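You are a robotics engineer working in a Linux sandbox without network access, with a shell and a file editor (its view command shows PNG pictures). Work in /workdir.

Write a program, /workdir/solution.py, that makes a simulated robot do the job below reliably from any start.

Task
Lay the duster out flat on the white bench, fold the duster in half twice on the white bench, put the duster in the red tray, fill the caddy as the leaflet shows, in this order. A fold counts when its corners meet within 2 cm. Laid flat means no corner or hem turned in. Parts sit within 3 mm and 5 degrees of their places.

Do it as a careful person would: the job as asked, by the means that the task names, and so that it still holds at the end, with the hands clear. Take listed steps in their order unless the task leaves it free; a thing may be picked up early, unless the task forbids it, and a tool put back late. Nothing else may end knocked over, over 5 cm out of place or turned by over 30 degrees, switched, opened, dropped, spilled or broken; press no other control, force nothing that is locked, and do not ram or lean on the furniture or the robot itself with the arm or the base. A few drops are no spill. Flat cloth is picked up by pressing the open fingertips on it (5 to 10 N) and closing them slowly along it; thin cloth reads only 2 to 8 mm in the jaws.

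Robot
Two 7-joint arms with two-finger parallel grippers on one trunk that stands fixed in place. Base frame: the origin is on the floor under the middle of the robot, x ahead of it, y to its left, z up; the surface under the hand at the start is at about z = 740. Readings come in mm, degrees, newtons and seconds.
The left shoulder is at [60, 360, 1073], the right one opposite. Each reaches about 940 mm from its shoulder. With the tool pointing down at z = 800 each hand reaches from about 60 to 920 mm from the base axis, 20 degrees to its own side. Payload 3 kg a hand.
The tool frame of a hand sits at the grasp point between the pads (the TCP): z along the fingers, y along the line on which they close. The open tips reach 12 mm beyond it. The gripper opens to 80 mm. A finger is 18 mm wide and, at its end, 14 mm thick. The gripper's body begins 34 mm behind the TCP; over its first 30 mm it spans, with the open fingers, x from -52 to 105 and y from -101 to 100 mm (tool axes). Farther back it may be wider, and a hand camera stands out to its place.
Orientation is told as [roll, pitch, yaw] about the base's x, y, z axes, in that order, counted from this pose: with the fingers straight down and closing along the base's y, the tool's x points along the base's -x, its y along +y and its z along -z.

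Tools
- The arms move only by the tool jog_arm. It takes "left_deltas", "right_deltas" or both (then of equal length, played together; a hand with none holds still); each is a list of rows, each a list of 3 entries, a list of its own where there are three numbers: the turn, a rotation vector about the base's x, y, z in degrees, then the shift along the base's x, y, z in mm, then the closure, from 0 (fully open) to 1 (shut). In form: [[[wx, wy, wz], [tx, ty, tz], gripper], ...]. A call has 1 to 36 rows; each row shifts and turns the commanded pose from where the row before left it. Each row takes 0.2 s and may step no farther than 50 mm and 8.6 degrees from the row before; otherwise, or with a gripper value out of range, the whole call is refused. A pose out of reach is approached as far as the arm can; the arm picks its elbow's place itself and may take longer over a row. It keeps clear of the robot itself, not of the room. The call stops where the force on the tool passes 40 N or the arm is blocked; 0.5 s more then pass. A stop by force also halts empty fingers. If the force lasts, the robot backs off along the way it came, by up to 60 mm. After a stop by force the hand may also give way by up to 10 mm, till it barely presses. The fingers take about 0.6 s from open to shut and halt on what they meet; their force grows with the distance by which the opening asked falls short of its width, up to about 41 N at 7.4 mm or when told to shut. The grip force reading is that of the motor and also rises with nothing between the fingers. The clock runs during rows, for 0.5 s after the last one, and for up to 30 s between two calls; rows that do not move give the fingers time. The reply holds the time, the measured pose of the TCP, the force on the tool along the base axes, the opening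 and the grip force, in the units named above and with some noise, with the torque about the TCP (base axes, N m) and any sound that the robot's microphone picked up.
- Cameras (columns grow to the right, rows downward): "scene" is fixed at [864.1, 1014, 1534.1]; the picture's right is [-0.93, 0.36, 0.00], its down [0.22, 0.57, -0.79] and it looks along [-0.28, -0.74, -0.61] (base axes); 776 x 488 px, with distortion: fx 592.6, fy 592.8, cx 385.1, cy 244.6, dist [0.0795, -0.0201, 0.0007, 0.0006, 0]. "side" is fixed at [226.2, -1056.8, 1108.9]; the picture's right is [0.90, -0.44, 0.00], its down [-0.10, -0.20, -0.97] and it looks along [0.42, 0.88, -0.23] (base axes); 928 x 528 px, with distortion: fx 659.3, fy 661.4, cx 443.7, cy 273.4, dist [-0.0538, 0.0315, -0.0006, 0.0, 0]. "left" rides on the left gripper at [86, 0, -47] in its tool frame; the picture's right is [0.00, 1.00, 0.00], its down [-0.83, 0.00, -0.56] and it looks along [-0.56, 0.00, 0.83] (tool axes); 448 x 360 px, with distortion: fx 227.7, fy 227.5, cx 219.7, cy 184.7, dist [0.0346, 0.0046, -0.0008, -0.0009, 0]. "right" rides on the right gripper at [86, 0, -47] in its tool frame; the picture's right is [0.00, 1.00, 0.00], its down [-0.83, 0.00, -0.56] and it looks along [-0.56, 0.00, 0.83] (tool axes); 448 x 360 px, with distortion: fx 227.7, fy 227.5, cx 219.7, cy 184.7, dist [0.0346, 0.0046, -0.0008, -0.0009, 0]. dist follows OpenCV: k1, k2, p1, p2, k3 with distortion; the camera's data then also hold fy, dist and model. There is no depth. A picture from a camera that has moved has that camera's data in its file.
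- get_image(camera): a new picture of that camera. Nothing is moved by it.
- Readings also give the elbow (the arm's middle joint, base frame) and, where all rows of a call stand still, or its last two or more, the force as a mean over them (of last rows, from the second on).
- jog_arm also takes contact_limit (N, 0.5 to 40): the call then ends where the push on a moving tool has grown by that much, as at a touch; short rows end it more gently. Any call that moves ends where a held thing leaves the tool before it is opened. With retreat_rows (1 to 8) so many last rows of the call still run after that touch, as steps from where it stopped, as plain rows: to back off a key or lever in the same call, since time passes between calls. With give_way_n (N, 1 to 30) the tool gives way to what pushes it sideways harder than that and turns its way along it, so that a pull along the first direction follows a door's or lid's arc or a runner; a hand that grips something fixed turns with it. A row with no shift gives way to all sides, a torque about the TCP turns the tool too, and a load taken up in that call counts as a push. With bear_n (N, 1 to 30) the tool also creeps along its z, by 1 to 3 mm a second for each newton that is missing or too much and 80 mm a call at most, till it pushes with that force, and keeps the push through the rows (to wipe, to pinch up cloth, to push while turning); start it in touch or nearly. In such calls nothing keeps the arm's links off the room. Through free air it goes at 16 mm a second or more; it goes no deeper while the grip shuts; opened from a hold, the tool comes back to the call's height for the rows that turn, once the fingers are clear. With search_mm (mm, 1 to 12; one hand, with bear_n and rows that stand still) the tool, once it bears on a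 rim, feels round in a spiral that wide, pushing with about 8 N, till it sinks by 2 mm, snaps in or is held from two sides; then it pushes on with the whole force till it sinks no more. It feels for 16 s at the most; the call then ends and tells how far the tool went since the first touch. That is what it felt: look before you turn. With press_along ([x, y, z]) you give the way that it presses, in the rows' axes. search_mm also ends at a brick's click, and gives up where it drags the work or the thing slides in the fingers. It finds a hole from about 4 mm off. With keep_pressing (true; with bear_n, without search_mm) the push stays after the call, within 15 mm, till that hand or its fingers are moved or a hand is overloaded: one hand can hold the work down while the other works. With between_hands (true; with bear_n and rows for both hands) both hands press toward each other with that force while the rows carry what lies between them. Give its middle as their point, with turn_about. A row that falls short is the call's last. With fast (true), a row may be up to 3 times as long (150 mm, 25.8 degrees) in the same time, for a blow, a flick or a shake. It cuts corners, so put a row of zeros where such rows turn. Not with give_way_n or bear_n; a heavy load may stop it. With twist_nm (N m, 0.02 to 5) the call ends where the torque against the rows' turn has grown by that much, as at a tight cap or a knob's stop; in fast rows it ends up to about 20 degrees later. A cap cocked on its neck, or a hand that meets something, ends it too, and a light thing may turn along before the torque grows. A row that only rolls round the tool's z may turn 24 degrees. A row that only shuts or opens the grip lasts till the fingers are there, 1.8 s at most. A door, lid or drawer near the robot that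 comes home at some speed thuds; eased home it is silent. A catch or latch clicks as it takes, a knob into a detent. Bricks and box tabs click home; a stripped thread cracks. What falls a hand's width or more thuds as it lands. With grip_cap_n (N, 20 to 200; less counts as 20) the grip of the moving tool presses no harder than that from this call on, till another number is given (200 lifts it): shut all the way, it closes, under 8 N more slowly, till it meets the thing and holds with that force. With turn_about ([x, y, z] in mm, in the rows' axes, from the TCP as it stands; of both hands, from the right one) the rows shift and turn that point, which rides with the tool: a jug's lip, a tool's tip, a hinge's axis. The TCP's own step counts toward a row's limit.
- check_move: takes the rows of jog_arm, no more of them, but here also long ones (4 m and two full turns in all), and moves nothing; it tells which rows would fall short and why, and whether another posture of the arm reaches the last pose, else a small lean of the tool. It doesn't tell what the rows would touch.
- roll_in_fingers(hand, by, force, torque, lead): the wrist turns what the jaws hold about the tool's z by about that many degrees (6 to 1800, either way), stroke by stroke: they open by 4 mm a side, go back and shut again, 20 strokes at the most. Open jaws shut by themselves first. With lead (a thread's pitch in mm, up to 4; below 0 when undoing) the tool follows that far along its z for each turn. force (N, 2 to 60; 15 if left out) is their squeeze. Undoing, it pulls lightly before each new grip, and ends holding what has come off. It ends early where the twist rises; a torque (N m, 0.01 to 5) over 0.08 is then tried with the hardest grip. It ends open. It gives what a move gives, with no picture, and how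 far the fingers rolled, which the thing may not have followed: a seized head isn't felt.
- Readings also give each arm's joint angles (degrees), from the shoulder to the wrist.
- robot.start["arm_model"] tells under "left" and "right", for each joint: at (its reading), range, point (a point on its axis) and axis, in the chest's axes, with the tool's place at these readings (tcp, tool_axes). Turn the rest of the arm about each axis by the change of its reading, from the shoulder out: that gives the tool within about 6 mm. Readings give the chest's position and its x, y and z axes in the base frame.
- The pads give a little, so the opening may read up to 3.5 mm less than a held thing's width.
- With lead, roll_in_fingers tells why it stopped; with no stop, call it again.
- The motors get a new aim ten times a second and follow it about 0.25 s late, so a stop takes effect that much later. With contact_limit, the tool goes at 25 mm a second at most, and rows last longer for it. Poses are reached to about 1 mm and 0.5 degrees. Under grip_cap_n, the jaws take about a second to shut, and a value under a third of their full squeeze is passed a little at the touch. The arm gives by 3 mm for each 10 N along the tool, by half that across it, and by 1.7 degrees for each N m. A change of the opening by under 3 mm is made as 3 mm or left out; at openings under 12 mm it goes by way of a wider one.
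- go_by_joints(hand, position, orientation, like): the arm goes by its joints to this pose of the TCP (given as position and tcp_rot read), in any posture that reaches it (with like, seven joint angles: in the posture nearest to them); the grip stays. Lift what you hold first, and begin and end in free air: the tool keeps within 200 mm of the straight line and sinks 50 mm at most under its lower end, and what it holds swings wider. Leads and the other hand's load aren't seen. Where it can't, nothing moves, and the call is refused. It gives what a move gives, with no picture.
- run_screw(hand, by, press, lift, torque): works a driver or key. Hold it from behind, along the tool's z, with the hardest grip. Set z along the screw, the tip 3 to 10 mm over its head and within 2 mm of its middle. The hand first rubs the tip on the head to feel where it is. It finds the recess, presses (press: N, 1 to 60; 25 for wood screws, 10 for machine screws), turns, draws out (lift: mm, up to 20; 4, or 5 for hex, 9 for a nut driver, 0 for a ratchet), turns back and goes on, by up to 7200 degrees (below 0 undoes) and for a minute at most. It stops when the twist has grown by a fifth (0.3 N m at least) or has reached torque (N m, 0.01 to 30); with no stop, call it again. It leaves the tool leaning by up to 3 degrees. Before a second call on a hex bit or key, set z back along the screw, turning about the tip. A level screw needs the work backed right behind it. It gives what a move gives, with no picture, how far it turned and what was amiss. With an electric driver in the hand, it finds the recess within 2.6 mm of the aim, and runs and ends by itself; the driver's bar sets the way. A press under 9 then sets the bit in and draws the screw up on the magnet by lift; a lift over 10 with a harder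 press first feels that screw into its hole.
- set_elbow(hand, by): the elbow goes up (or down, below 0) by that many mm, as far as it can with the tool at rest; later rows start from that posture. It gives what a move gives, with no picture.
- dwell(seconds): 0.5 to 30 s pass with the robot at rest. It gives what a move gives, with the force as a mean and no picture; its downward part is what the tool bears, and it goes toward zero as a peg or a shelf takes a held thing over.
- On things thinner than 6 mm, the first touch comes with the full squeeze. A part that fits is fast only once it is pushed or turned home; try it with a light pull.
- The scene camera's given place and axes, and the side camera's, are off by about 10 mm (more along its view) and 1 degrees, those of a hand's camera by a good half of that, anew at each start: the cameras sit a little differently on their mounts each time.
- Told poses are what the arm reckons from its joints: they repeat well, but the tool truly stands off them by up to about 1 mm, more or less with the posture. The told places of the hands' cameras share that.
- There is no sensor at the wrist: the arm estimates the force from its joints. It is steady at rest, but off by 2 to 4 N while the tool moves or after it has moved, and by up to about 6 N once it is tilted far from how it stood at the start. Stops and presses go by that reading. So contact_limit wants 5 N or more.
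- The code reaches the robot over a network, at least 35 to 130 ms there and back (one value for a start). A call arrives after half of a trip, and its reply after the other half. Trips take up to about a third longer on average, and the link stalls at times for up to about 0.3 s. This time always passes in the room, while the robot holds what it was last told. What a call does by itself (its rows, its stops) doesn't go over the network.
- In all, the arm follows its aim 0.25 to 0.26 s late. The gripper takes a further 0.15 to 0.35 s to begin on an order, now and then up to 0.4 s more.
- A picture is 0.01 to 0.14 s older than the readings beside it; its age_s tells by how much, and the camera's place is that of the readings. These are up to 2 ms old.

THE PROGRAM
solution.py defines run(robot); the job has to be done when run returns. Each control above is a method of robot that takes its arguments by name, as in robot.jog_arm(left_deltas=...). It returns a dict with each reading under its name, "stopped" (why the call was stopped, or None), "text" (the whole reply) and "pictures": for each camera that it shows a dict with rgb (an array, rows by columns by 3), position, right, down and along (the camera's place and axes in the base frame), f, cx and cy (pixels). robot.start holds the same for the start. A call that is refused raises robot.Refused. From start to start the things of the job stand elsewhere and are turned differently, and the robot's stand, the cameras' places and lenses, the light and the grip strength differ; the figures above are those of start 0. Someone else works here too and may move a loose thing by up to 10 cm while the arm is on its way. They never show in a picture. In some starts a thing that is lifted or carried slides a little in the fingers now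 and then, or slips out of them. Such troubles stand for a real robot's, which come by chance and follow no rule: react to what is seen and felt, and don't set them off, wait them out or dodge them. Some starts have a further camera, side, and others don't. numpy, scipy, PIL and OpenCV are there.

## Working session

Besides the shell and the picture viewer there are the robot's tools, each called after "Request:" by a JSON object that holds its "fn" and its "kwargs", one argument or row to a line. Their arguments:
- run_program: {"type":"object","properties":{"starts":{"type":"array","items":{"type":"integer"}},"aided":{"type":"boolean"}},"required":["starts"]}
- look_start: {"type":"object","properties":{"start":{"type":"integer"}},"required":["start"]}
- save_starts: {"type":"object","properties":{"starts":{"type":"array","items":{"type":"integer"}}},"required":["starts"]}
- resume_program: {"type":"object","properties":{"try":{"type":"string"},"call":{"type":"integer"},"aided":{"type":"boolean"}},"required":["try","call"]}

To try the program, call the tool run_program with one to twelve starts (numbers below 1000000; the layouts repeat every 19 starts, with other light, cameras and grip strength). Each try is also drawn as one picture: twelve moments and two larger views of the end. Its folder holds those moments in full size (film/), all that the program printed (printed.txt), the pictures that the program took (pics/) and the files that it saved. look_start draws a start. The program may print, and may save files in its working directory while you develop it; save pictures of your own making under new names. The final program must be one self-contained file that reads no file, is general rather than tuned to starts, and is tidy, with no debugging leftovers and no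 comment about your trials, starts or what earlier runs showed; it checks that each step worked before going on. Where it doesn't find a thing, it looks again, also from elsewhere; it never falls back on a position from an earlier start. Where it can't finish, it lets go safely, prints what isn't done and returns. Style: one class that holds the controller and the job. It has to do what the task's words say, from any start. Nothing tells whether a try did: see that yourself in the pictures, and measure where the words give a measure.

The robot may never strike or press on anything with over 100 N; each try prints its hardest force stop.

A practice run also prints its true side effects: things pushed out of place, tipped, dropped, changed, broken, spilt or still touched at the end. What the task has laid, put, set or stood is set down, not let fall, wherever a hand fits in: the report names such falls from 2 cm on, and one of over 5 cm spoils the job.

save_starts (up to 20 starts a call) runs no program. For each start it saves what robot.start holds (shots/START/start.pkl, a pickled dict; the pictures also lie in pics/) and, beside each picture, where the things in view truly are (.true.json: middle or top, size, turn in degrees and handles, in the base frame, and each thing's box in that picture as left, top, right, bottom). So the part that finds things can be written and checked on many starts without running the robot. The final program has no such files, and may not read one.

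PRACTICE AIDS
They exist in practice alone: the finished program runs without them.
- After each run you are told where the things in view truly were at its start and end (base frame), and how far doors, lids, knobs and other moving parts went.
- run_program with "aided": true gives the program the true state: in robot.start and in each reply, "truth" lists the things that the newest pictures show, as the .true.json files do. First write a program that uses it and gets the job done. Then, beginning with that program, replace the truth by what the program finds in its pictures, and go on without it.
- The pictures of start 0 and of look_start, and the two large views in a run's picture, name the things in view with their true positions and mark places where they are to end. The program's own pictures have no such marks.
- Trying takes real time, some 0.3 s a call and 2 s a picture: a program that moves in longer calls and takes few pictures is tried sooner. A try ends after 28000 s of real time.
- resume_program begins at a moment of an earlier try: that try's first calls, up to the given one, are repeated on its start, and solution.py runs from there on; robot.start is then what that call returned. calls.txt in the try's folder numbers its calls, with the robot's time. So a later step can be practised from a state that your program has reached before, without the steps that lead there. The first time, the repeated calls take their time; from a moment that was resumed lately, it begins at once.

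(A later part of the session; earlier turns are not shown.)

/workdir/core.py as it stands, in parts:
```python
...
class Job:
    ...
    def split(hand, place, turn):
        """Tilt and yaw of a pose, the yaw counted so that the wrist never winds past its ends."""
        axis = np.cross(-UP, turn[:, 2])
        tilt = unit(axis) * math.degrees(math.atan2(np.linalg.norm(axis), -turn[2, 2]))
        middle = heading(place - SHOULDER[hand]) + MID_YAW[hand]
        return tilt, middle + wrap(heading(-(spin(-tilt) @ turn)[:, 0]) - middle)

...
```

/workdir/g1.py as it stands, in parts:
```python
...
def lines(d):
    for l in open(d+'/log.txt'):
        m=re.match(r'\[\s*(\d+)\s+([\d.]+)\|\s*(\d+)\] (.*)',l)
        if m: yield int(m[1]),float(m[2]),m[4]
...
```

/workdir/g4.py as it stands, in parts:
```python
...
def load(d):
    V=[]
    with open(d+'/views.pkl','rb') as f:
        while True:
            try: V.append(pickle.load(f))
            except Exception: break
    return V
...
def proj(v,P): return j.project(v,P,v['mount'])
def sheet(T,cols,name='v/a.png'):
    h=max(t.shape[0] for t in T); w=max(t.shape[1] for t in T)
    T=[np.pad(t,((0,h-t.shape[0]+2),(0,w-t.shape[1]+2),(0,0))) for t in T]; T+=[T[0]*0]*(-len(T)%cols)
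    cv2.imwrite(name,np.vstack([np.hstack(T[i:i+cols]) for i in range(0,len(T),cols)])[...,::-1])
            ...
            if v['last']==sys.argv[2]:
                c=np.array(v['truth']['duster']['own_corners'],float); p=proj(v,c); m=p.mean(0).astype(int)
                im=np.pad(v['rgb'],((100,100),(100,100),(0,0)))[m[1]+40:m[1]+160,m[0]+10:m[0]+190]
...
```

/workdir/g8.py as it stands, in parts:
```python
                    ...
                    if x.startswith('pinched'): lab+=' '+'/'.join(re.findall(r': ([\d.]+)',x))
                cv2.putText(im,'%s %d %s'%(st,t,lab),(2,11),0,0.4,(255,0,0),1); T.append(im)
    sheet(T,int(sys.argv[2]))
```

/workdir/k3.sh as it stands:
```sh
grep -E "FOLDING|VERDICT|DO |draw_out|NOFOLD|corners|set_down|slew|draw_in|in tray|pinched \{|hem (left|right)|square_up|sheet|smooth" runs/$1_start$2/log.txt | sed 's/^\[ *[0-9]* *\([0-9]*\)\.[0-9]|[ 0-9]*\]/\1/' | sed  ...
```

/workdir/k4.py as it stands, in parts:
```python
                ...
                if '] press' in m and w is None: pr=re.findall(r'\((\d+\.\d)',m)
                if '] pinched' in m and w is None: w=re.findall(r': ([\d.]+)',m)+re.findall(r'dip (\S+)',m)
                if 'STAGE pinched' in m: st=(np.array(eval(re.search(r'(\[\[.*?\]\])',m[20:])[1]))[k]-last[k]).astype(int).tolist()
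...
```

```bash
cd /workdir && cat > m1.py <<'E'
from g4 import *
T=[]
for d in sorted(glob.glob('runs/050_*')):
    for v in load(d):
        if v['last']=='layer':
            c=np.array(v['truth']['duster']['own_corners'],float); c=c[np.argsort(np.linalg.norm(c-v['tcp'],axis=1))[:2]]
            p=proj(v,c); m=proj(v,v['tcp'][None])[0].astype(int)
            im=np.pad(v['rgb'],((100,100),(100,100),(0,0)))[m[1]+100-110:m[1]+100+40,m[0]+100-70:m[0]+100+70]
            im=cv2.resize(im,None,fx=1.8,fy=1.8,interpolation=cv2.INTER_CUBIC)
            for q in p: cv2.circle(im,tuple(((q-m+(70,110))*1.8).astype(int)),3,(255,0,0),-1)
            cv2.putText(im,'%s n%d w%.1f'%(d[14:],v['n'],v['width']),(3,14),0,0.5,(0,0,255),1)
            T.append(im)
sheet(T,6)
E
python3 m1.py; grep -h -E 'LAYER|VERDICT 2 0|set_down' runs/050_start{145,147,150,151}/log.txt | cut -c1-140
```

```text
[238 431.2|1458] LAYER False [[652, -30, 763], [651, -38, 784], [371, -72, 745], [367, -85, 748]] [655.0, -43.0, 769.0]
[255 455.2|1556] VERDICT 2 0.0 False true 25 fumbles 0 [[360, -55, 747], [353, -61, 741], [357, -68, 743], [353, -79, 743]]
[352 638.0|2128] LAYER False [[670, -49, 753], [665, -53, 773], [383, -50, 746], [376, -58, 748]] [664.0, -50.0, 768.0]
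[368 660.5|2207] VERDICT 2 0.0 False true 191 fumbles 0 [[541, -144, 764], [380, -44, 743], [379, -46, 743], [373, -53, 745]]
[491 886.5|2895] LAYER False [[396, -42, 744], [395, -46, 753], [364, -370, 749], [371, -374, 747]] [524.0, -63.0, 770.0]
[649 1171.2|3904] LAYER False [[654, -23, 754], [371, -74, 749], [374, -69, 750], [657, -40, 773]] [656.0, -39.0, 768.0]
[141 234.2| 669] LAYER False [[665, -43, 761], [381, -62, 759], [374, -57, 746], [667, -42, 747]] [666.0, -50.0, 769.0]
[157 260.8| 772] VERDICT 2 0.0 False true 19 fumbles 0 [[360, -53, 749], [367, -49, 750], [364, -50, 743], [377, -45, 752]]
[332 572.9|1646] LAYER False [[665, -58, 771], [670, -51, 756], [374, -56, 741], [384, -56, 755]] [669.0, -54.0, 768.0]
[348 594.1|1726] VERDICT 2 0.0 False true 166 fumbles 0 [[370, -54, 743], [512, -135, 764], [369, -51, 741], [377, -46, 747]]
[483 831.2|2424] LAYER False [[662, -33, 770], [663, -44, 770], [368, -58, 741], [369, -64, 754]] [664.0, -46.0, 766.0]
[501 856.0|2523] VERDICT 2 0.0 False true 16 fumbles 0 [[367, -50, 746], [374, -62, 748], [362, -52, 741], [363, -53, 746]]
[241 412.9|1304] LAYER False [[576, -116, 759], [608, -117, 754], [298, -185, 741], [306, -186, 746]] [576.0, -113.0, 770.0]
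[259 441.9|1420] VERDICT 2 0.0 False true 156 fumbles 0 [[296, -193, 755], [428, -253, 760], [291, -179, 741], [298, -181, 744]]
[735 1239.7|3767] LAYER False [[326, -131, 741], [325, -464, 747], [327, -474, 747], [323, -146, 750]] [464.0, -147.0, 769.0]
[344 602.9|1738] LAYER False [[429, -31, 745], [425, -15, 741], [718, -10, 757], [718, -12, 770]] [718.0, -14.0, 768.0]
[361 630.8|1839] VERDICT 2 0.0 False true 27 fumbles 0 [[419, -22, 744], [417, -6, 741], [432, 2, 752], [427, -12, 743]]
[572 981.9|2814] LAYER False [[424, -20, 741], [717, -12, 764], [719, -10, 786], [429, -24, 756]] [718.0, -18.0, 768.0]
[589 1005.1|2903] VERDICT 2 0.0 True true 19 fumbles 0 [[414, -12, 741], [427, -6, 754], [409, -12, 746], [416, -10, 744]]
```

View /workdir/v/a.png

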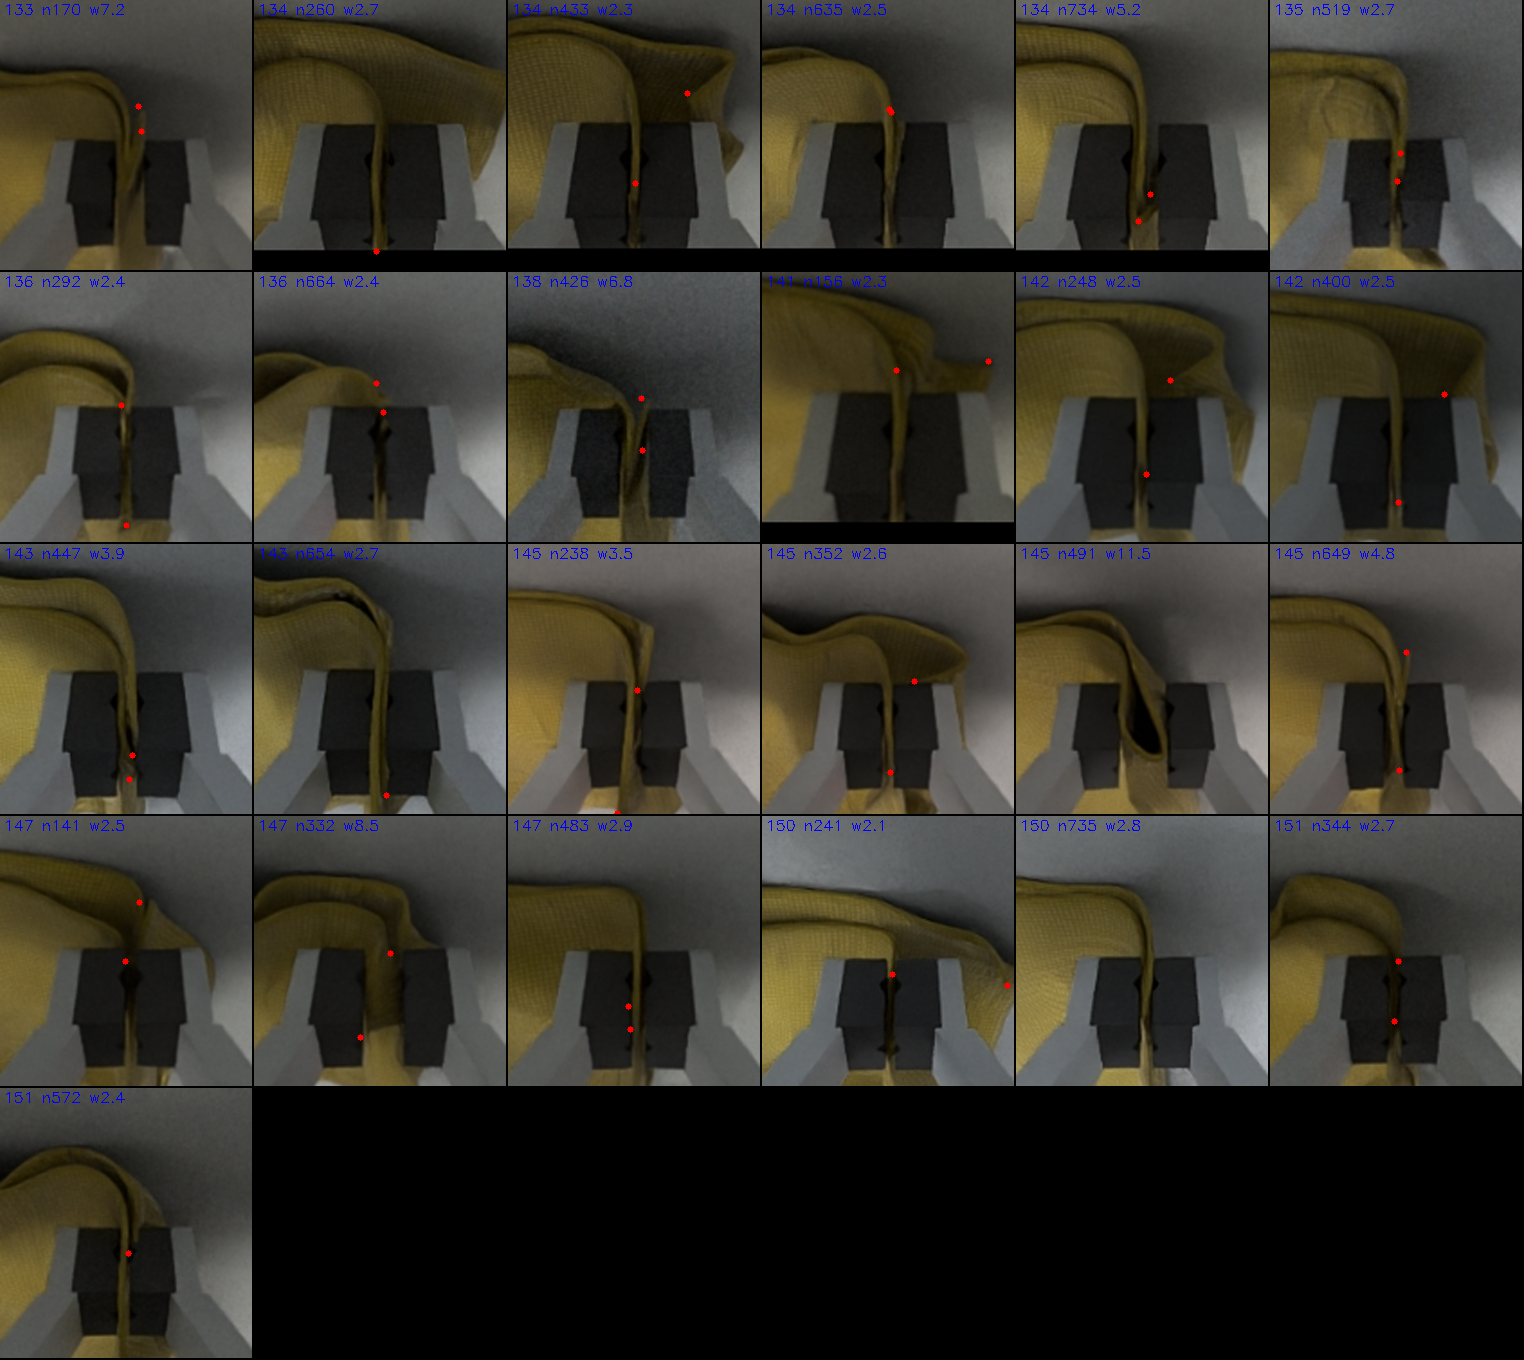

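```bash
cd /workdir && awk '{t=substr($0,index($0," ")+1)+0} 1' runs/050_start145/log.txt | grep -B16 'FOLDING 1' | sed -n '35,52p' | cut -c1-200; echo; grep -B14 '1229.*FOLDING 1' runs/050_start150/log.txt | cut -c1-200; echo; grep -h -B3 -A1 'NOFOLD 0' runs/050_start{138,134,136,143,150}/log.txt | grep -E 'NOREACH|NOFOLD' | cut -c1-230 | head -40
```

```text
[344 626.9|2087] FOLDING 1 inset 11.0 opening 50 lean 6
--
[465 847.2|2776] press {'right': (754.6, 0.4)}
[467 850.7|2791] smooth [ 377. -372.    0.] 66 0
[469 856.3|2800] press {'right': (755.5, -3.1)}
[470 857.1|2803] STOP stopped in row 1 (right hand): the force on the tool passed its limit at 40 N (the reading [ 428. -329.  755.] [1.5, 0.0, -1.1]
[470 857.1|2803] press {'right': (755.3, -5.6)}
[473 863.5|2821] TRUE [[402, -42, 744], [398, -48, 753], [371, -369, 749], [378, -373, 747]] top 757.0 open 0.5
[473 863.5|2821] sheet [[403, -45], [379, -371], [540, -386], [567, -52]] folds 1 [-7. -3.  2. -1.] [3.9 5.5 4.7 3.4] shear -3 creases 0
[473 863.5|2821] VERDICT 1 0.0 True true 8 fumbles 0 [[402, -42, 744], [398, -48, 753], [371, -369, 749], [378, -373, 747]]
[474 863.5|2822] slew [ 472. -214.    0.] [ 545. -128.    0.] -85
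[476 869.7|2833] press {'right': (754.7, -6.1)}
[477 870.6|2837] STOP stopped in row 2 (right hand): the force on the tool passed its limit at 40 N (the reading [ 472. -214.  755.] [1.8, -2.3, 0.0]
[477 870.6|2837] press {'right': (755.1, -7.8)}
[478 871.9|2841] press {'right': (754.5, -2.4)}
[479 872.6|2845] STOP stopped in row 1 (right hand): the force on the tool passed its limit at 40 N (the reading [ 472. -213.  754.] [-0.3, -2.2, 2.0]
[481 876.7|2855] TRUE [[402, -42, 744], [398, -48, 753], [372, -369, 749], [379, -373, 747]] top 757.0 open 0.51
[481 876.7|2855] sheet [[404, -44], [378, -368], [539, -387], [568, -53]] folds 1 [-8. -3.  2. -1.] [5.2 5.4 6.9 5.7] shear 0 creases 0

[711 1206.3|3664] press {'right': (754.8, -4.5)}
[712 1209.0|3676] right joints [-20.0, 18.0, -7.0, 164.0, -54.0, -1.0, 73.0]
[714 1215.0|3683] right unwound [-2.0, -31.0, -10.0, 147.0, -6.0, 63.0, -99.0]
[716 1217.2|3688] TRUE [[343, -128, 741], [333, -460, 747], [333, -468, 749], [339, -143, 750]] top 755.0 open 0.52
[716 1217.2|3688] sheet [[343, -130], [336, -461], [497, -468], [509, -135]] folds 1 [-2. -3.  0.  1.] [3.3 4.7 3.6 4.6] shear 3 creases 5
[716 1217.2|3688] VERDICT 1 0.0 True true 16 fumbles 0 [[343, -128, 741], [333, -460, 747], [333, -468, 749], [339, -143, 750]]
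[717 1217.2|3690] NOREACH left hand would fall short: row 9 (row 9: the arm would meet the other arm; short by 13.0 mm and 1.0 degrees; another posture of the arm reaches the last pose)
[718 1217.2|3690] slew [ 421. -299.    0.] [ 491. -217.    0.] -88
[720 1223.4|3705] STOP stopped in row 6 (right hand): the force on the tool passed its limit at 40 N (the reading [ 422. -299.  755.] [-3.5, 0.8, 0.2]
[720 1223.4|3705] press {'right': (754.6, -6.0)}
[721 1224.5|3710] press {'right': (754.1, 1.5)}
[722 1225.6|3715] STOP stopped in row 1 (right hand): the force on the tool passed its limit at 40 N (the reading [ 422. -299.  754.] [-1.4, 0.1, 3.2]
[724 1229.6|3724] TRUE [[343, -128, 741], [333, -460, 747], [333, -467, 749], [339, -143, 750]] top 755.0 open 0.52
[724 1229.6|3724] sheet [[343, -129], [336, -460], [498, -468], [507, -136]] folds 1 [-1. -3. -0.  0.] [4.3 5.3 3.1 4.3] shear 6 creases 0
[726 1229.6|3725] FOLDING 1 inset 11.0 opening 50 lean 6

[594 1097.1|3108] NOFOLD 0 [[432.0, -21.0], [424.0, -351.0], [753.0, -360.0], [761.0, -30.0]]
[680 1249.2|3509] NOFOLD 0 [[434.0, -2.0], [436.0, -339.0], [771.0, -332.0], [766.0, -3.0]]
[707 1302.5|3647] NOFOLD 0 [[433.0, -3.0], [436.0, -339.0], [769.0, -331.0], [765.0, -2.0]]
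[736 1356.5|3772] NOFOLD 0 [[740.0, 9.0], [412.0, -4.0], [430.0, -333.0], [761.0, -321.0]]
[765 1399.7|3881] NOFOLD 0 [[720.0, 27.0], [391.0, -5.0], [420.0, -333.0], [752.0, -307.0]]
[519 862.5|2680] NOFOLD 0 [[387.0, -377.0], [719.0, -387.0], [728.0, -58.0], [396.0, -48.0]]
[537 900.9|2747] NOFOLD 0 [[388.0, -377.0], [719.0, -388.0], [728.0, -59.0], [396.0, -48.0]]
[365 610.7|1771] NOFOLD 0 [[364.0, -397.0], [694.0, -421.0], [723.0, -95.0], [388.0, -60.0]]
[578 1090.7|3232] NOFOLD 0 [[430.0, -332.0], [760.0, -344.0], [772.0, -20.0], [443.0, 3.0]]
[427 718.1|2204] NOFOLD 0 [[665.0, -140.0], [339.0, -140.0], [338.0, -472.0], [673.0, -466.0]]
```

```bash
cd /workdir && for s in 138 150; do echo "=== $s"; grep -h 'zone' runs/050_start$s/log.txt | cut -c1-100; sh k3.sh 050 $s | cut -c1-190; done
```

```text
=== 138
[ 21  22.3|  71] zone [ 594. -171.    0.] parking [ 955. -493.    0.]
 | S 0 [-171 -192 -123 -164.] [38.3 28.9 26.1 60 ]  32  2967
87 draw_out [ 599 -139 0.] | p {3.1} dip 0.0 | S 0 [ -0 -191 18 -146.] [12.2 17.6 16.2 48.3]  -121  1380
116 draw_out [ 587 -294 0.] | p {2.1} dip 0.0 | S 0 [ -9 -202 -4 -150.] [ 7.8 19.6 8.4 31.4]  -108  1409
139 DO ends 109 L 20 | h -15 | p {0, 3.9} dip 2 | S 0 [ -7 -194 -15 -150.] [ 8.3 16.5 19.5 28.9]  -105  1566
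160 DO ends 113 L 20 | h -15.5 | p {0, 3.9} dip 2 | S 0 [ -10 -190 -7 -151.] [10.9 15 27.3 34.3]  -107  1590
179 DO ends 109 L 20 | h -21.5 | p {0, 3.9} dip 2 | S 0 [ -4 -188 -3 -153.] [17.8 16.8 27 38.2]  -103  1580
201 DO ends 109 L 20 | h -19.5 | p {0, 3.9} dip 2 | S 0 [ -5 -184 -9 -153.] [17.9 15.2 30.9 37.5]  -106  1412
222 DO ends 108 L 20 | h -19 | p {0, 3.9} dip 2 | S 0 [ 0 -187 1 -149.] [19 16.6 21.8 45.9]  -114  1696
243 DO ends 108 L 20 | h -20 | p {0, 3.9} dip 2 | S 0 [ 4 -186 -2 -151.] [20.9 16.3 21.7 44.6]  -112  1719
269 draw_out [ 590 -313 0.] | p {2.9} dip 0.0 | S 0 [ 36 -222 29 -163.] [29.5 30.1 19.3 11.9]  153  417
295 DO ends 87 L 20 | h -2.5 | p {2.1, 3.9} dip 2 | S 0 [-170 -211 -11 140.] [28 37.8 49.8 34.3]  -148  319
324 DO edge 271 L 10 | h -4.5 | h 0 | p {1.6, 4.7} s dip -1 | S 0 [-133 -196 -67 105.] [30.5 45 22.6 15 ]  -58  273
341 DO edge 232 L 20 | h -6 | h 2 | p {1.6, 3.1} s dip -1 | S 0 [-147 -175 -65 104.] [31.1 39.4 16.5 21.1]  -53  327
359 draw_out [ 566 -170 0.] | p {11.7} dip 0.0 | S 0 [ -43 -164 45 -161.] [45 62.3 20.7 22.5]  26  214
385 draw_out [ 655 -276 0.] | p {3.9} dip 0.0 | S 0 [ -15 -206 -80 -195.] [ 7.8 21.4 23.8 26 ]  -65  393
411 draw_out [ 613 -357 0.] | p {3.4} dip 0.0 | S 0 [ -32 -224 -2 -199.] [18 20.7 15.1 6.8]  76  570
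443 DO ends 82 L 20 | h -4.5 | p {3.1, 3.9} dip 2 | S 0 [ -56 -130 -54 -220.] [15.3 3.6 11.4 11.4]  71  1650
480 draw_out [ 593 -236 0.] | p {3.1} dip 0.0 | S 0 [ 46 -163 -26 -152.] [58.9 19.8 8.8 78.9]  -209  2352
506 draw_out [ 565 -276 0.] | p {0.8} dip 0.0 | S 0 [ 35 -177 -8 -145.] [51.7 20.8 8.9 79.8]  -207  2813
519 draw_out [ 559 -245 0.] | p {2.1} dip 0.0
545 DO ends 105 L 20 | h 3 | p {13.5, 12.5} dip 2 | S 0 [ -9 -35 -61 4.] [14.4 9.3 22.3 6.2]  41  3478
577 DO hem 23 L 20 | h 0 | h 7 | p {2.6, 2.6} dip 2 | S 0 [ 0 -22 -9 -4.] [4.5 3.9 4 6.5]  -18  44 | sm | S 0 [ 1 -21 -8 -2.] [3.4 4.6 4 7.1]  -20  0
622 square_up -20 | S 0 [ 3 -18 -4 -1.] [1.7 3.2 4.5 7.7]  -11  0
632 square_up -11 | S 0 [ 3 -17 -2 -1.] [1.9 3 4.2 7.2]  -7  0
641 DO hem 90 L 20 | h 20.5 | h 0.5 | p {1.8, 1.8} dip 2 | S 0 [-2 -8 -3 3.] [5.4 2.6 4.4 6.6]  -8  1 | sm | S 0 [-2 -8 -4 2.] [5.7 2.9 4.8 5.3]  -6  2
684 FOLDING 0  12.2  36  0 | h -3.5 | h -2 | p {2.1, 2.1} dip 2 | corners [[-1.2, -4.4], [13.7, 4.2]] 0 | S 1 [-6 4 7 3.] [1.4 4.2 3.8 4.3]  -2  64 | sm | sm | S 1 [-7 4 3 5.] [1.8 3.2 3.9 4
728 NOFOLD 1 [[767, -177], [767, 1], [422, 1], [422, -177]]
728 slew [ 507 -160 0.] [ 594 -113 0.] -89 | S 1 [-9 3 4 6.] [1.7 2.8 4 4.6]  -6  612
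740 FOLDING 1  11  50  0 | h -2 | h -1 | p {6.8, 2.6} dip 1 | corners [[1.9, -13.9], [4.4, 4.2]] -20 | S 2 [ 2 -1 8 -2.] [1.8 5.1 3.8 1.7]  -3  1208 | sm | S 2 [ 1 -0 7 4.] [5.5 1.9 3.7 2.1]
786 draw_out [457 -65 0.] | p {2.6} dip 0.0 | S 0 [-169 -170 -161 -156.] [4.2 7.4 4.1 5.3]  8  762
811 draw_out [474 -78 0.] | p {4.7} dip 0.0 | S 0 [ -55 -243 25 -192.] [ 9.3 10.7 25.4 9.4]  27  525
837 DO ends 97 L 20 | h -4.5 | p {0, 7.3} dip 2 | S 0 [ -54 -263 23 -185.] [ 4.8 9.2 22.3 9.5]  2  489
862 draw_out [ 674 -305 0.] | p {3.6} dip 0.0 | S 0 [ -9 -239 -1 -191.] [ 3.4 20 13.6 18.3]  -21  397
892 DO ends 107 L 20 | h -1 | p {3.1, 4.4} dip 2 | S 0 [ -8 -186 -5 -176.] [ 9.1 13.2 2.8 4.4]  3  1030
920 DO hem 37 L 20 | h -1.5 | h 2 | p {2.3, 1.6} s dip -1 | S 0 [-150 -96 7 -89.] [34.7 76.8 74.1 65.7]  13  3753
942 DO ends 335 L 10 | p {2.1, 2.6} dip 2 | S 0 [-216 -61 100 -105.] [41.2 16 15.2 23.7]  48  682
977 draw_out [ 552 -192 0.] | p {2.6} dip 0.0 | S 0 [ 83 -193 79 -98.] [144.3 46.4 17.5 86.5]  90  28
1001 DO ends 145 L 20 | h -5.5 | p {2.6, 3.9} dip 2 | S 0 [-54 -96 -16 -14.] [12.6 10.7 18.4 2.1]  33  2396
1028 DO hem 24 L 10 | h -3 | h -1 | p {2.6, 2.6} dip 2 | S 0 [ 2 -6 -14 -0.] [ 6.2 10.9 10.1 2.8]  -6  14 | sm | sm | sm | S 0 [-4 -4 -3 -4.] [3.3 5.4 5.6 4 ]  2  0
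1097 NOFOLD 0 [[432, -21], [424, -351], [753, -360], [761, -30]]
1097 DO hem 86 L 20 | h -1 | h -1 | p {0, 5.2} dip 2 | S 0 [ -8 -14 1 -2.] [8 6.5 5.6 6.4]  1  19 | sm | sm | sm | S 0 [ -5 -14 -4 -3.] [5.4 5.2 4.5 5.9]  -5  0
1145 DO hem 69 L 20 | h -3 | h 2 | p {2.1, 2.6} dip 2 | S 0 [ 3 -34 -6 -33.] [3.8 3.4 6.6 4.7]  4  0
1169 DO hem 77 L 20 | h -2 | h 0.5 | p {2.3, 0.0} dip 2 | S 0 [ -9 -36 2 -43.] [3.9 8.8 2 1.9]  12  11
1192 DO hem 56 L 20 | h -2.5 | h 1.5 | p {2.6, 2.6} dip 2 | S 0 [ 1 1 1 -4.] [5.3 6.1 5.4 9.1]  5  0 | sm | sm | S 0 [-2 1 2 -5.] [2.9 4.9 5.7 4.4]  8  0
1239 square_up 8 | S 0 [ 4 2 -3 -1.] [4.6 4.4 4.7 2.7]  1  0
1249 NOFOLD 0 [[434, -2], [436, -339], [771, -332], [766, -3]]
1249 DO hem 81 L 20 | h 0.5 | h -1 | p {2.6, 2.6} dip 2 | S 0 [ 4 -5 -11 -3.] [2.8 3.7 7.9 5.8]  5  0 | sm | S 0 [ 4 2 -11 -5.] [4 3.5 1.4 4.1]  11  0
1292 square_up 11 | S 0 [ 3 1 -5 -1.] [2.6 2.7 2.7 5.4]  -1  0
1302 NOFOLD 0 [[433, -3], [436, -339], [769, -331], [765, -2]]
1302 DO hem 82 L 20 | h -3 | h -0.5 | p {2.3, 0.0} dip 2 | S 0 [-9 -4 -2 -2.] [6.7 7.2 7.9 2.8]  -8  0 | sm | sm | sm | S 0 [-5 -3 -2 -2.] [4.9 3 3.4 2.5]  -10  0
1356 square_up -10
1356 NOFOLD 0 [[740, 9], [412, -4], [430, -333], [761, -321]]
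1356 DO hem 81 L 20 | h -3 | h -0.5 | p {2.1, 0.0} dip 2 | S 0 [-6 -7 -3 -3.] [5.4 3.1 7 3.8]  -16  0 | sm | S 0 [-7 -9 -4 -3.] [4.9 2.4 3.8 3.4]  -17  0
1389 square_up -17 | S 0 [-2 -3 0 2.] [5.8 2 2.9 1.8]  -2  0
1399 NOFOLD 0 [[720, 27], [391, -5], [420, -333], [752, -307]]
1399 DO hem 84 L 20 | h -0.5 | h 0 | p {0, 2.3} dip 2 | S 0 [ 1 -5 -5 -15.] [5.6 3.5 5.5 6.9]  0  403 | sm | S 0 [ 1 -6 -5 -13.] [6.5 3.7 5.2 8.6]  -2  214
1427 DO hem 39 L 20 | h 0 | h 6.5 | p {2.9, 2.6} dip 2
=== 150
[ 21  21.5|  80] zone [ 491. -301.    0.] parking [ 817. -492.    0.]
 | S 0 [-149 -187 -176 -97.] [16.6 34.1 15.1 23.7]  23  3846
46 draw_out [ 497 -113 0.] | p {3.5} dip 0.0 | S 0 [ 44 -235 20 -210.] [24.3 15.6 26.8 38.6]  6  1124
68 draw_out [ 440 -321 0.] | p {0.0} dip 0.0 | S 0 [ 61 -229 -3 -205.] [24.5 22.9 27.7 32.9]  -17  1146
85 draw_out [ 434 -306 0.] | p {2.1} dip 0.0 | S 0 [ -27 -205 -15 -151.] [14.6 12.4 34.2 18.4]  -156  297
112 DO ends 123 L 10 | h -6.5 | p {3.1, 2.4} dip 2
138 DO ends 453 L 10 | p {3.1, 2.8} dip 2
164 DO edge 331 L 10 | h -3.5 | h -14 | p {2.4, 2.4} ['left'] dip -1 | S 0 [ -9 -63 -15 -46.] [ 4.7 21.5 13.5 9 ]  5  1019
188 DO hem 14 L 10 | h 0.5 | h -1.5 | p {2.1, 1.8} dip 2 | S 0 [ -0 -52 -1 -51.] [5.1 5.9 2.7 4.7]  4  1914
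220 DO hem 56 L 10 | h 0.5 | h -0.5 | p {1.8, 2.4} dip 2 | S 0 [ -4 -13 -6 5.] [ 2.6 7.9 21.9 8.3]  -4  0 | sm | sm | sm | S 0 [ 2 -2 -7 -1.] [ 4 2.2 4.3 14.2]  0  0 | sm | S 0 [ 3 -2 -9 -3.
287 DO hem 91 L 10 | h -3.5 | h 2 | p {1.8, 1.4} dip 2 | S 0 [ 2 -7 -4 2.] [3.2 2 3.9 9.6]  -4  0 | sm | S 0 [-6 1 3 -7.] [3.4 2.8 3.5 1.9]  -3  0
330 FOLDING 0  5.2  50  0 | h -1.5 | h -0.5 | p {1.8, 1.8} dip 2 | corners [[0, -0], [10.4, -5.6]] 14 | S 1 [-5 -2 3 1.] [2.5 2.4 2.1 2.6]  -4  198 | sm | sm | S 1 [-3 -1 3 0.] [3.4 1.8 2.1 
387 slew [ 397 -295 0.] [ 491 -217 0.] -91 | S 1 [-6 -2 -2 1.] [3.1 2.6 2.1 3.6]  -10  8
403 FOLDING 1  11  50  6 | h 6 | h 0.5 | p {2.1, 5.9} dip 1 | corners [[1.1, -7], [-1.1, -5]] -6 | S 2 [10 -4 3 1.] [ 4.4 10.2 3.5 1.5]  -5  1485 | sm | S 2 [10 -4 1 2.] [ 4.1 11.1 2.2 1.7] 
441 draw_out [ 332 -202 0.] | p {2.4} dip 0.0 | S 0 [ 55 -195 47 -232.] [17.2 23.9 54 36.9]  -23  837
477 draw_out [ 432 -282 0.] | p {1.8} dip 0.0 | S 0 [ 119 -159 -154 -74.] [14 22.8 30.3 26.8]  40  2722
500 DO ends 147 L 10 | h -9.5 | p {0, 2.8} dip 2 | S 0 [ 125 -144 -161 -75.] [11.1 25.2 27.2 27.2]  22  2260
523 DO ends 152 L 10 | h -8 | p {0, 2.4} dip 2 | S 0 [ 116 -131 -185 -71.] [13.5 18.5 19.6 26.7]  11  2159
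541 DO ends 144 L 10 | h -15.5 | p {0, 2.8} dip 2 | S 0 [ 113 -126 -187 -74.] [13.3 19.2 20.4 28.1]  7  2309
559 DO ends 144 L 10 | h -17 | p {0, 2.8} dip 2 | S 0 [ 106 -145 -170 -71.] [12.9 16.1 20.1 27.7]  16  2043
577 DO ends 141 L 10 | h -20 | p {0, 2.8} dip 2 | S 0 [ 98 -144 -174 -73.] [ 9.5 21.3 24 28.9]  24  1915
596 DO ends 136 L 10 | h -24 | p {0, 2.8} dip 2 | S 0 [ 92 -152 -165 -71.] [12.1 21.7 18.8 28.2]  20  2032
613 draw_out [ 341 -322 0.] | p {2.8} dip 0.0 | S 0 [ 55 -197 -15 -173.] [40.5 61.5 25.3 11.6]  137  1498
637 DO ends 95 L 10 | h 2 | p {4.5, 3.5} dip 2 | S 0 [ -9 -66 -4 -112.] [ 6.8 7.4 23.9 19 ]  55  1473
664 DO hem 42 L 10 | h -2 | h -2.5 | p {2.4, 2.1} dip 2 | S 0 [-9 -3 1 -7.] [4.4 7.1 3.6 6.8]  4  0 | sm | sm | S 0 [-9 -2 -0 -9.] [4.5 4.7 4.3 2.3]  8  0
707 square_up 8 | S 0 [-8 -1 2 -7.] [4.5 5.1 4.2 2.6]  0  0
718 NOFOLD 0 [[665, -140], [339, -140], [338, -472], [673, -466]]
718 DO hem 79 L 10 | h -2 | h -1.5 | p {2.1, 2.4} dip 2 | S 0 [ 0 -34 -1 -40.] [4.2 5.6 1.9 9.3]  0  219
745 DO hem 68 L 10 | h -3.5 | h -0.5 | p {2.8, 1.8} dip 2 | S 0 [ 2 -23 -3 3.] [11.2 3.2 4.8 3.9]  -16  0 | sm | S 0 [ 1 -23 -3 2.] [7.1 2.8 4.5 4.5]  -17  97
783 square_up -17 | S 0 [ 1 -4 0 -0.] [5.7 2.2 8.7 3.1]  3  0
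792 FOLDING 0  12.2  36  10 | h 1 | h 9.5 | p {2.8, 1.8} dip 2 | corners [[-0, 0], [0, -0]] 1 | S 1 [-4 6 6 -5.] [10.4 21.4 6.7 3.2]  9  181 | sm | sm | S 1 [-6 15 8 -3.] [ 8.6 14.3 6.9 3.9]
831 DO hem 77 L 10 | h -13 | h 19 | p {2.4, 0.0} s dip -1 | S 0 [ -5 -152 11 -171.] [ 3.2 19.2 9 3 ]  5  0
850 DO hem 77 L 10 | h 11 | h 21.5 | p {3.5, 0.0} s dip -1 | S 0 [ -10 -150 12 -180.] [ 5.8 19 10.2 3.8]  2  91
870 DO hem 77 L 10 | h -3 | h 22 | p {2.4, 2.8} s dip -1 | S 0 [ -6 -163 9 -169.] [ 8.4 19.7 7.5 3.9]  6  27
891 draw_out [ 339 -428 0.] | p {2.8} dip 0.0 | S 0 [ -5 -191 74 -154.] [55.4 24.3 20.9 30.9]  72  1725
921 draw_out [ 453 -278 0.] | p {2.4} dip 0.0 | S 0 [ -13 -196 22 -148.] [15.6 13.9 42 9.6]  -116  716
947 DO ends 129 L 10 | h -2 | p {2.4, 2.8} dip 2 | S 0 [ -8 -65 4 -133.] [12.1 3.1 12.2 4.3]  50  256
974 DO hem 14 L 10 | h 2 | h -2 | p {2.4, 2.4} dip 2 | S 0 [ -7 -37 -3 -40.] [3.9 3.7 3.7 6 ]  -2  226
1008 DO hem 74 L 10 | h 12 | h 9 | p {1.8, 2.4} dip 2 | S 0 [ 3 -7 -2 -3.] [12.2 3.1 18.6 4.4]  -5  0 | sm | sm | S 0 [ 2 -4 -1 -5.] [ 6 2.5 13.5 3.3]  -3  0 | sm | S 0 [ 3 -4 -3 -5.] [ 6.1 
1061 DO hem 88 L 10 | h 0 | h -1 | p {2.8, 2.4} dip 2 | S 0 [-0 -5 -4 1.] [ 4.3 10.8 7.2 11.7]  3  0 | sm | sm | sm | S 0 [-1 -5 -4 2.] [5.1 3.7 2.9 5 ]  6  0
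1119 FOLDING 0  12.2  36  10 | h 16.5 | h -3 | p {0, 2.4} dip 2 | S 0 [ 3 -12 -12 -2.] [5.6 4.3 7.9 7.7]  9  165 | sm | sm | S 0 [ 3 -8 -10 -2.] [6 4.5 2.2 4.2]  13  0
1154 square_up 13 | S 0 [ 3 -6 -6 2.] [3.9 4.3 3.4 4.1]  0  0
1168 FOLDING 0  13.7  36  10 | h 1 | h -3.5 | p {2.1, 2.4} dip 2 | corners [[10.5, -0], [0, -0]] 9 | S 1 [-2 -3 1 -2.] [3.2 4.3 3.3 5.4]  1  28 | sm | sm | S 1 [-2 -3 0 1.] [3.3 4.7 3.6 4.6]
1217 slew [ 421 -299 0.] [ 491 -217 0.] -88 | S 1 [-1 -3 -0 0.] [4.3 5.3 3.1 4.3]  6  0
1229 FOLDING 1  11  50  6 | h 6.5 | h -0.5 | p {2.8, 10.8} dip 1 | corners [[6.8, -7.3], [20.3, -7.4]] -1 | S 2 [168 -76 172 -70.] [1.7 2.7 4.3 2 ]  -11  0
1250 draw_out [ 369 -168 0.] | p {2.8} dip 0.0 | S 0 [-103 -202 -33 -196.] [18.1 38.1 25.2 23.7]  21  1947
1270 draw_out [ 567 -364 0.] | p {2.8} dip 0.0
```

```bash
cd /workdir && python3 g8.py 050 6 138:130:210 150:495:580 134:0:9999 >/dev/null 2>&1; python3 - <<'E'
import cv2
im=cv2.imread('/workdir/v/a.png'); print(im.shape); cv2.imwrite('/workdir/v/a.png',im[:227*4])
E
python3 k9.py 2>&1 | tail -50 | cut -c1-170
```

```text
(2724, 1362, 3)
250 330 -700 -380 13 stopfrac 0.62 presses 2.7
250 330 -380 -220 1 stopfrac 1.00 presses 2.0
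250 330 -220 100 25 stopfrac 0.88 presses 2.8
330 380 -700 -380 25 stopfrac 0.40 presses 1.8
330 380 -380 -220 4 stopfrac 1.00 presses 2.0
330 380 -220 100 51 stopfrac 0.39 presses 2.4
380 450 -700 -380 20 stopfrac 0.25 presses 2.1
380 450 -380 -220 28 stopfrac 0.18 presses 2.2
380 450 -220 100 45 stopfrac 0.02 presses 1.6
450 550 -700 -380 2 stopfrac 0.50 presses 3.0
450 550 -380 -220 2 stopfrac 0.00 presses 2.5
450 550 -220 100 1 stopfrac 0.00 presses 2.0
550 800 -700 -380 27 stopfrac 0.00 presses 1.5
550 800 -380 -220 36 stopfrac 0.00 presses 1.4
550 800 -220 100 82 stopfrac 0.00 presses 1.4
{'draw_out': (179, np.float64(0.08)), 'DO': (538, np.float64(0.13)), 'square_up': (35, np.float64(0.37)), 'FOLDING': (139, np.float64(0.06)), 'slew': (42, np.float64(0.45
```

View /workdir/v/a.png

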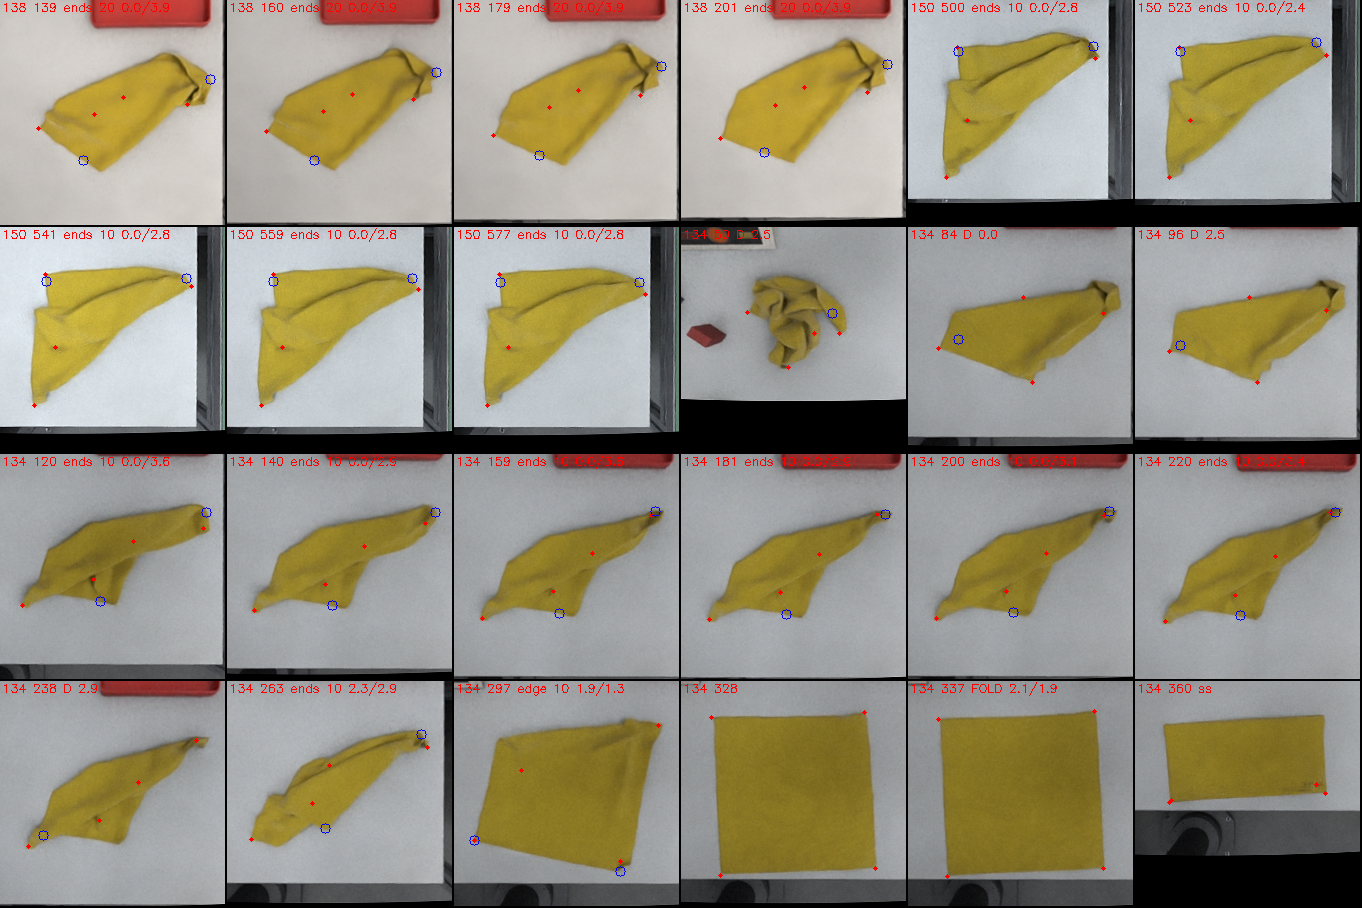

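```bash
cd /workdir && grep -h -r -o 'passed its limit.\{60,400\}' runs/0[0-3]*/log.txt runs/0*/printed.txt 2>/dev/null | awk '{ if (length($0)>150) print }' | head -3 | cut -c1-500; cat > m2.py <<'E'
from g4 import *
from g1 import lines
import re
T=[]
for d in sorted(glob.glob('runs/050_*')):
    V={v['n']:v for v in load(d)}; L=list(lines(d)); kind=''
    for i,(n,t,s) in enumerate(L):
        if s.startswith('DO') or s.startswith('FOLDING'): kind=' '.join(s.split()[:2])[:9]
        if s.startswith('hem') and float(s.split()[2])>7.5 and n in V:
            v=V[n]; c=np.array(v['truth']['duster']['own_corners'],float); c=c[np.linalg.norm(c-v['tcp'],axis=1)<80]
            b=np.r_[v['tcp'][:2],741]; m=proj(v,b[None])[0].astype(int)
            im=np.pad(v['rgb'],((100,100),(100,100),(0,0)))[m[1]+100-70:m[1]+100+60,m[0]+100-80:m[0]+100+80]
            im=cv2.resize(im,None,fx=1.2,fy=1.2,interpolation=cv2.INTER_CUBIC)
            for q in proj(v,c) if len(c) else []: cv2.circle(im,tuple(((q-m+(80,70))*1.2).astype(int)),3,(255,0,0),-1)
            cv2.circle(im,(96,84),3,(0,0,255),-1)
            w=[x for _,_,x in L[i:i+9] if x.startswith('pinched')]
            cv2.putText(im,'%s %d %s'%(d[14:],t,kind),(3,12),0,0.42,(255,255,255),1)
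            cv2.putText(im,'%s %s'%(s[4]+s.split()[2],'/'.join(re.findall(r': ([\d.]+)',w[0])) if w else ''),(3,150),0,0.42,(255,255,255),1)
            T.append(im)
print(len(T)); sheet(T[:56],8)
E
python3 m2.py
```

```text
53
```

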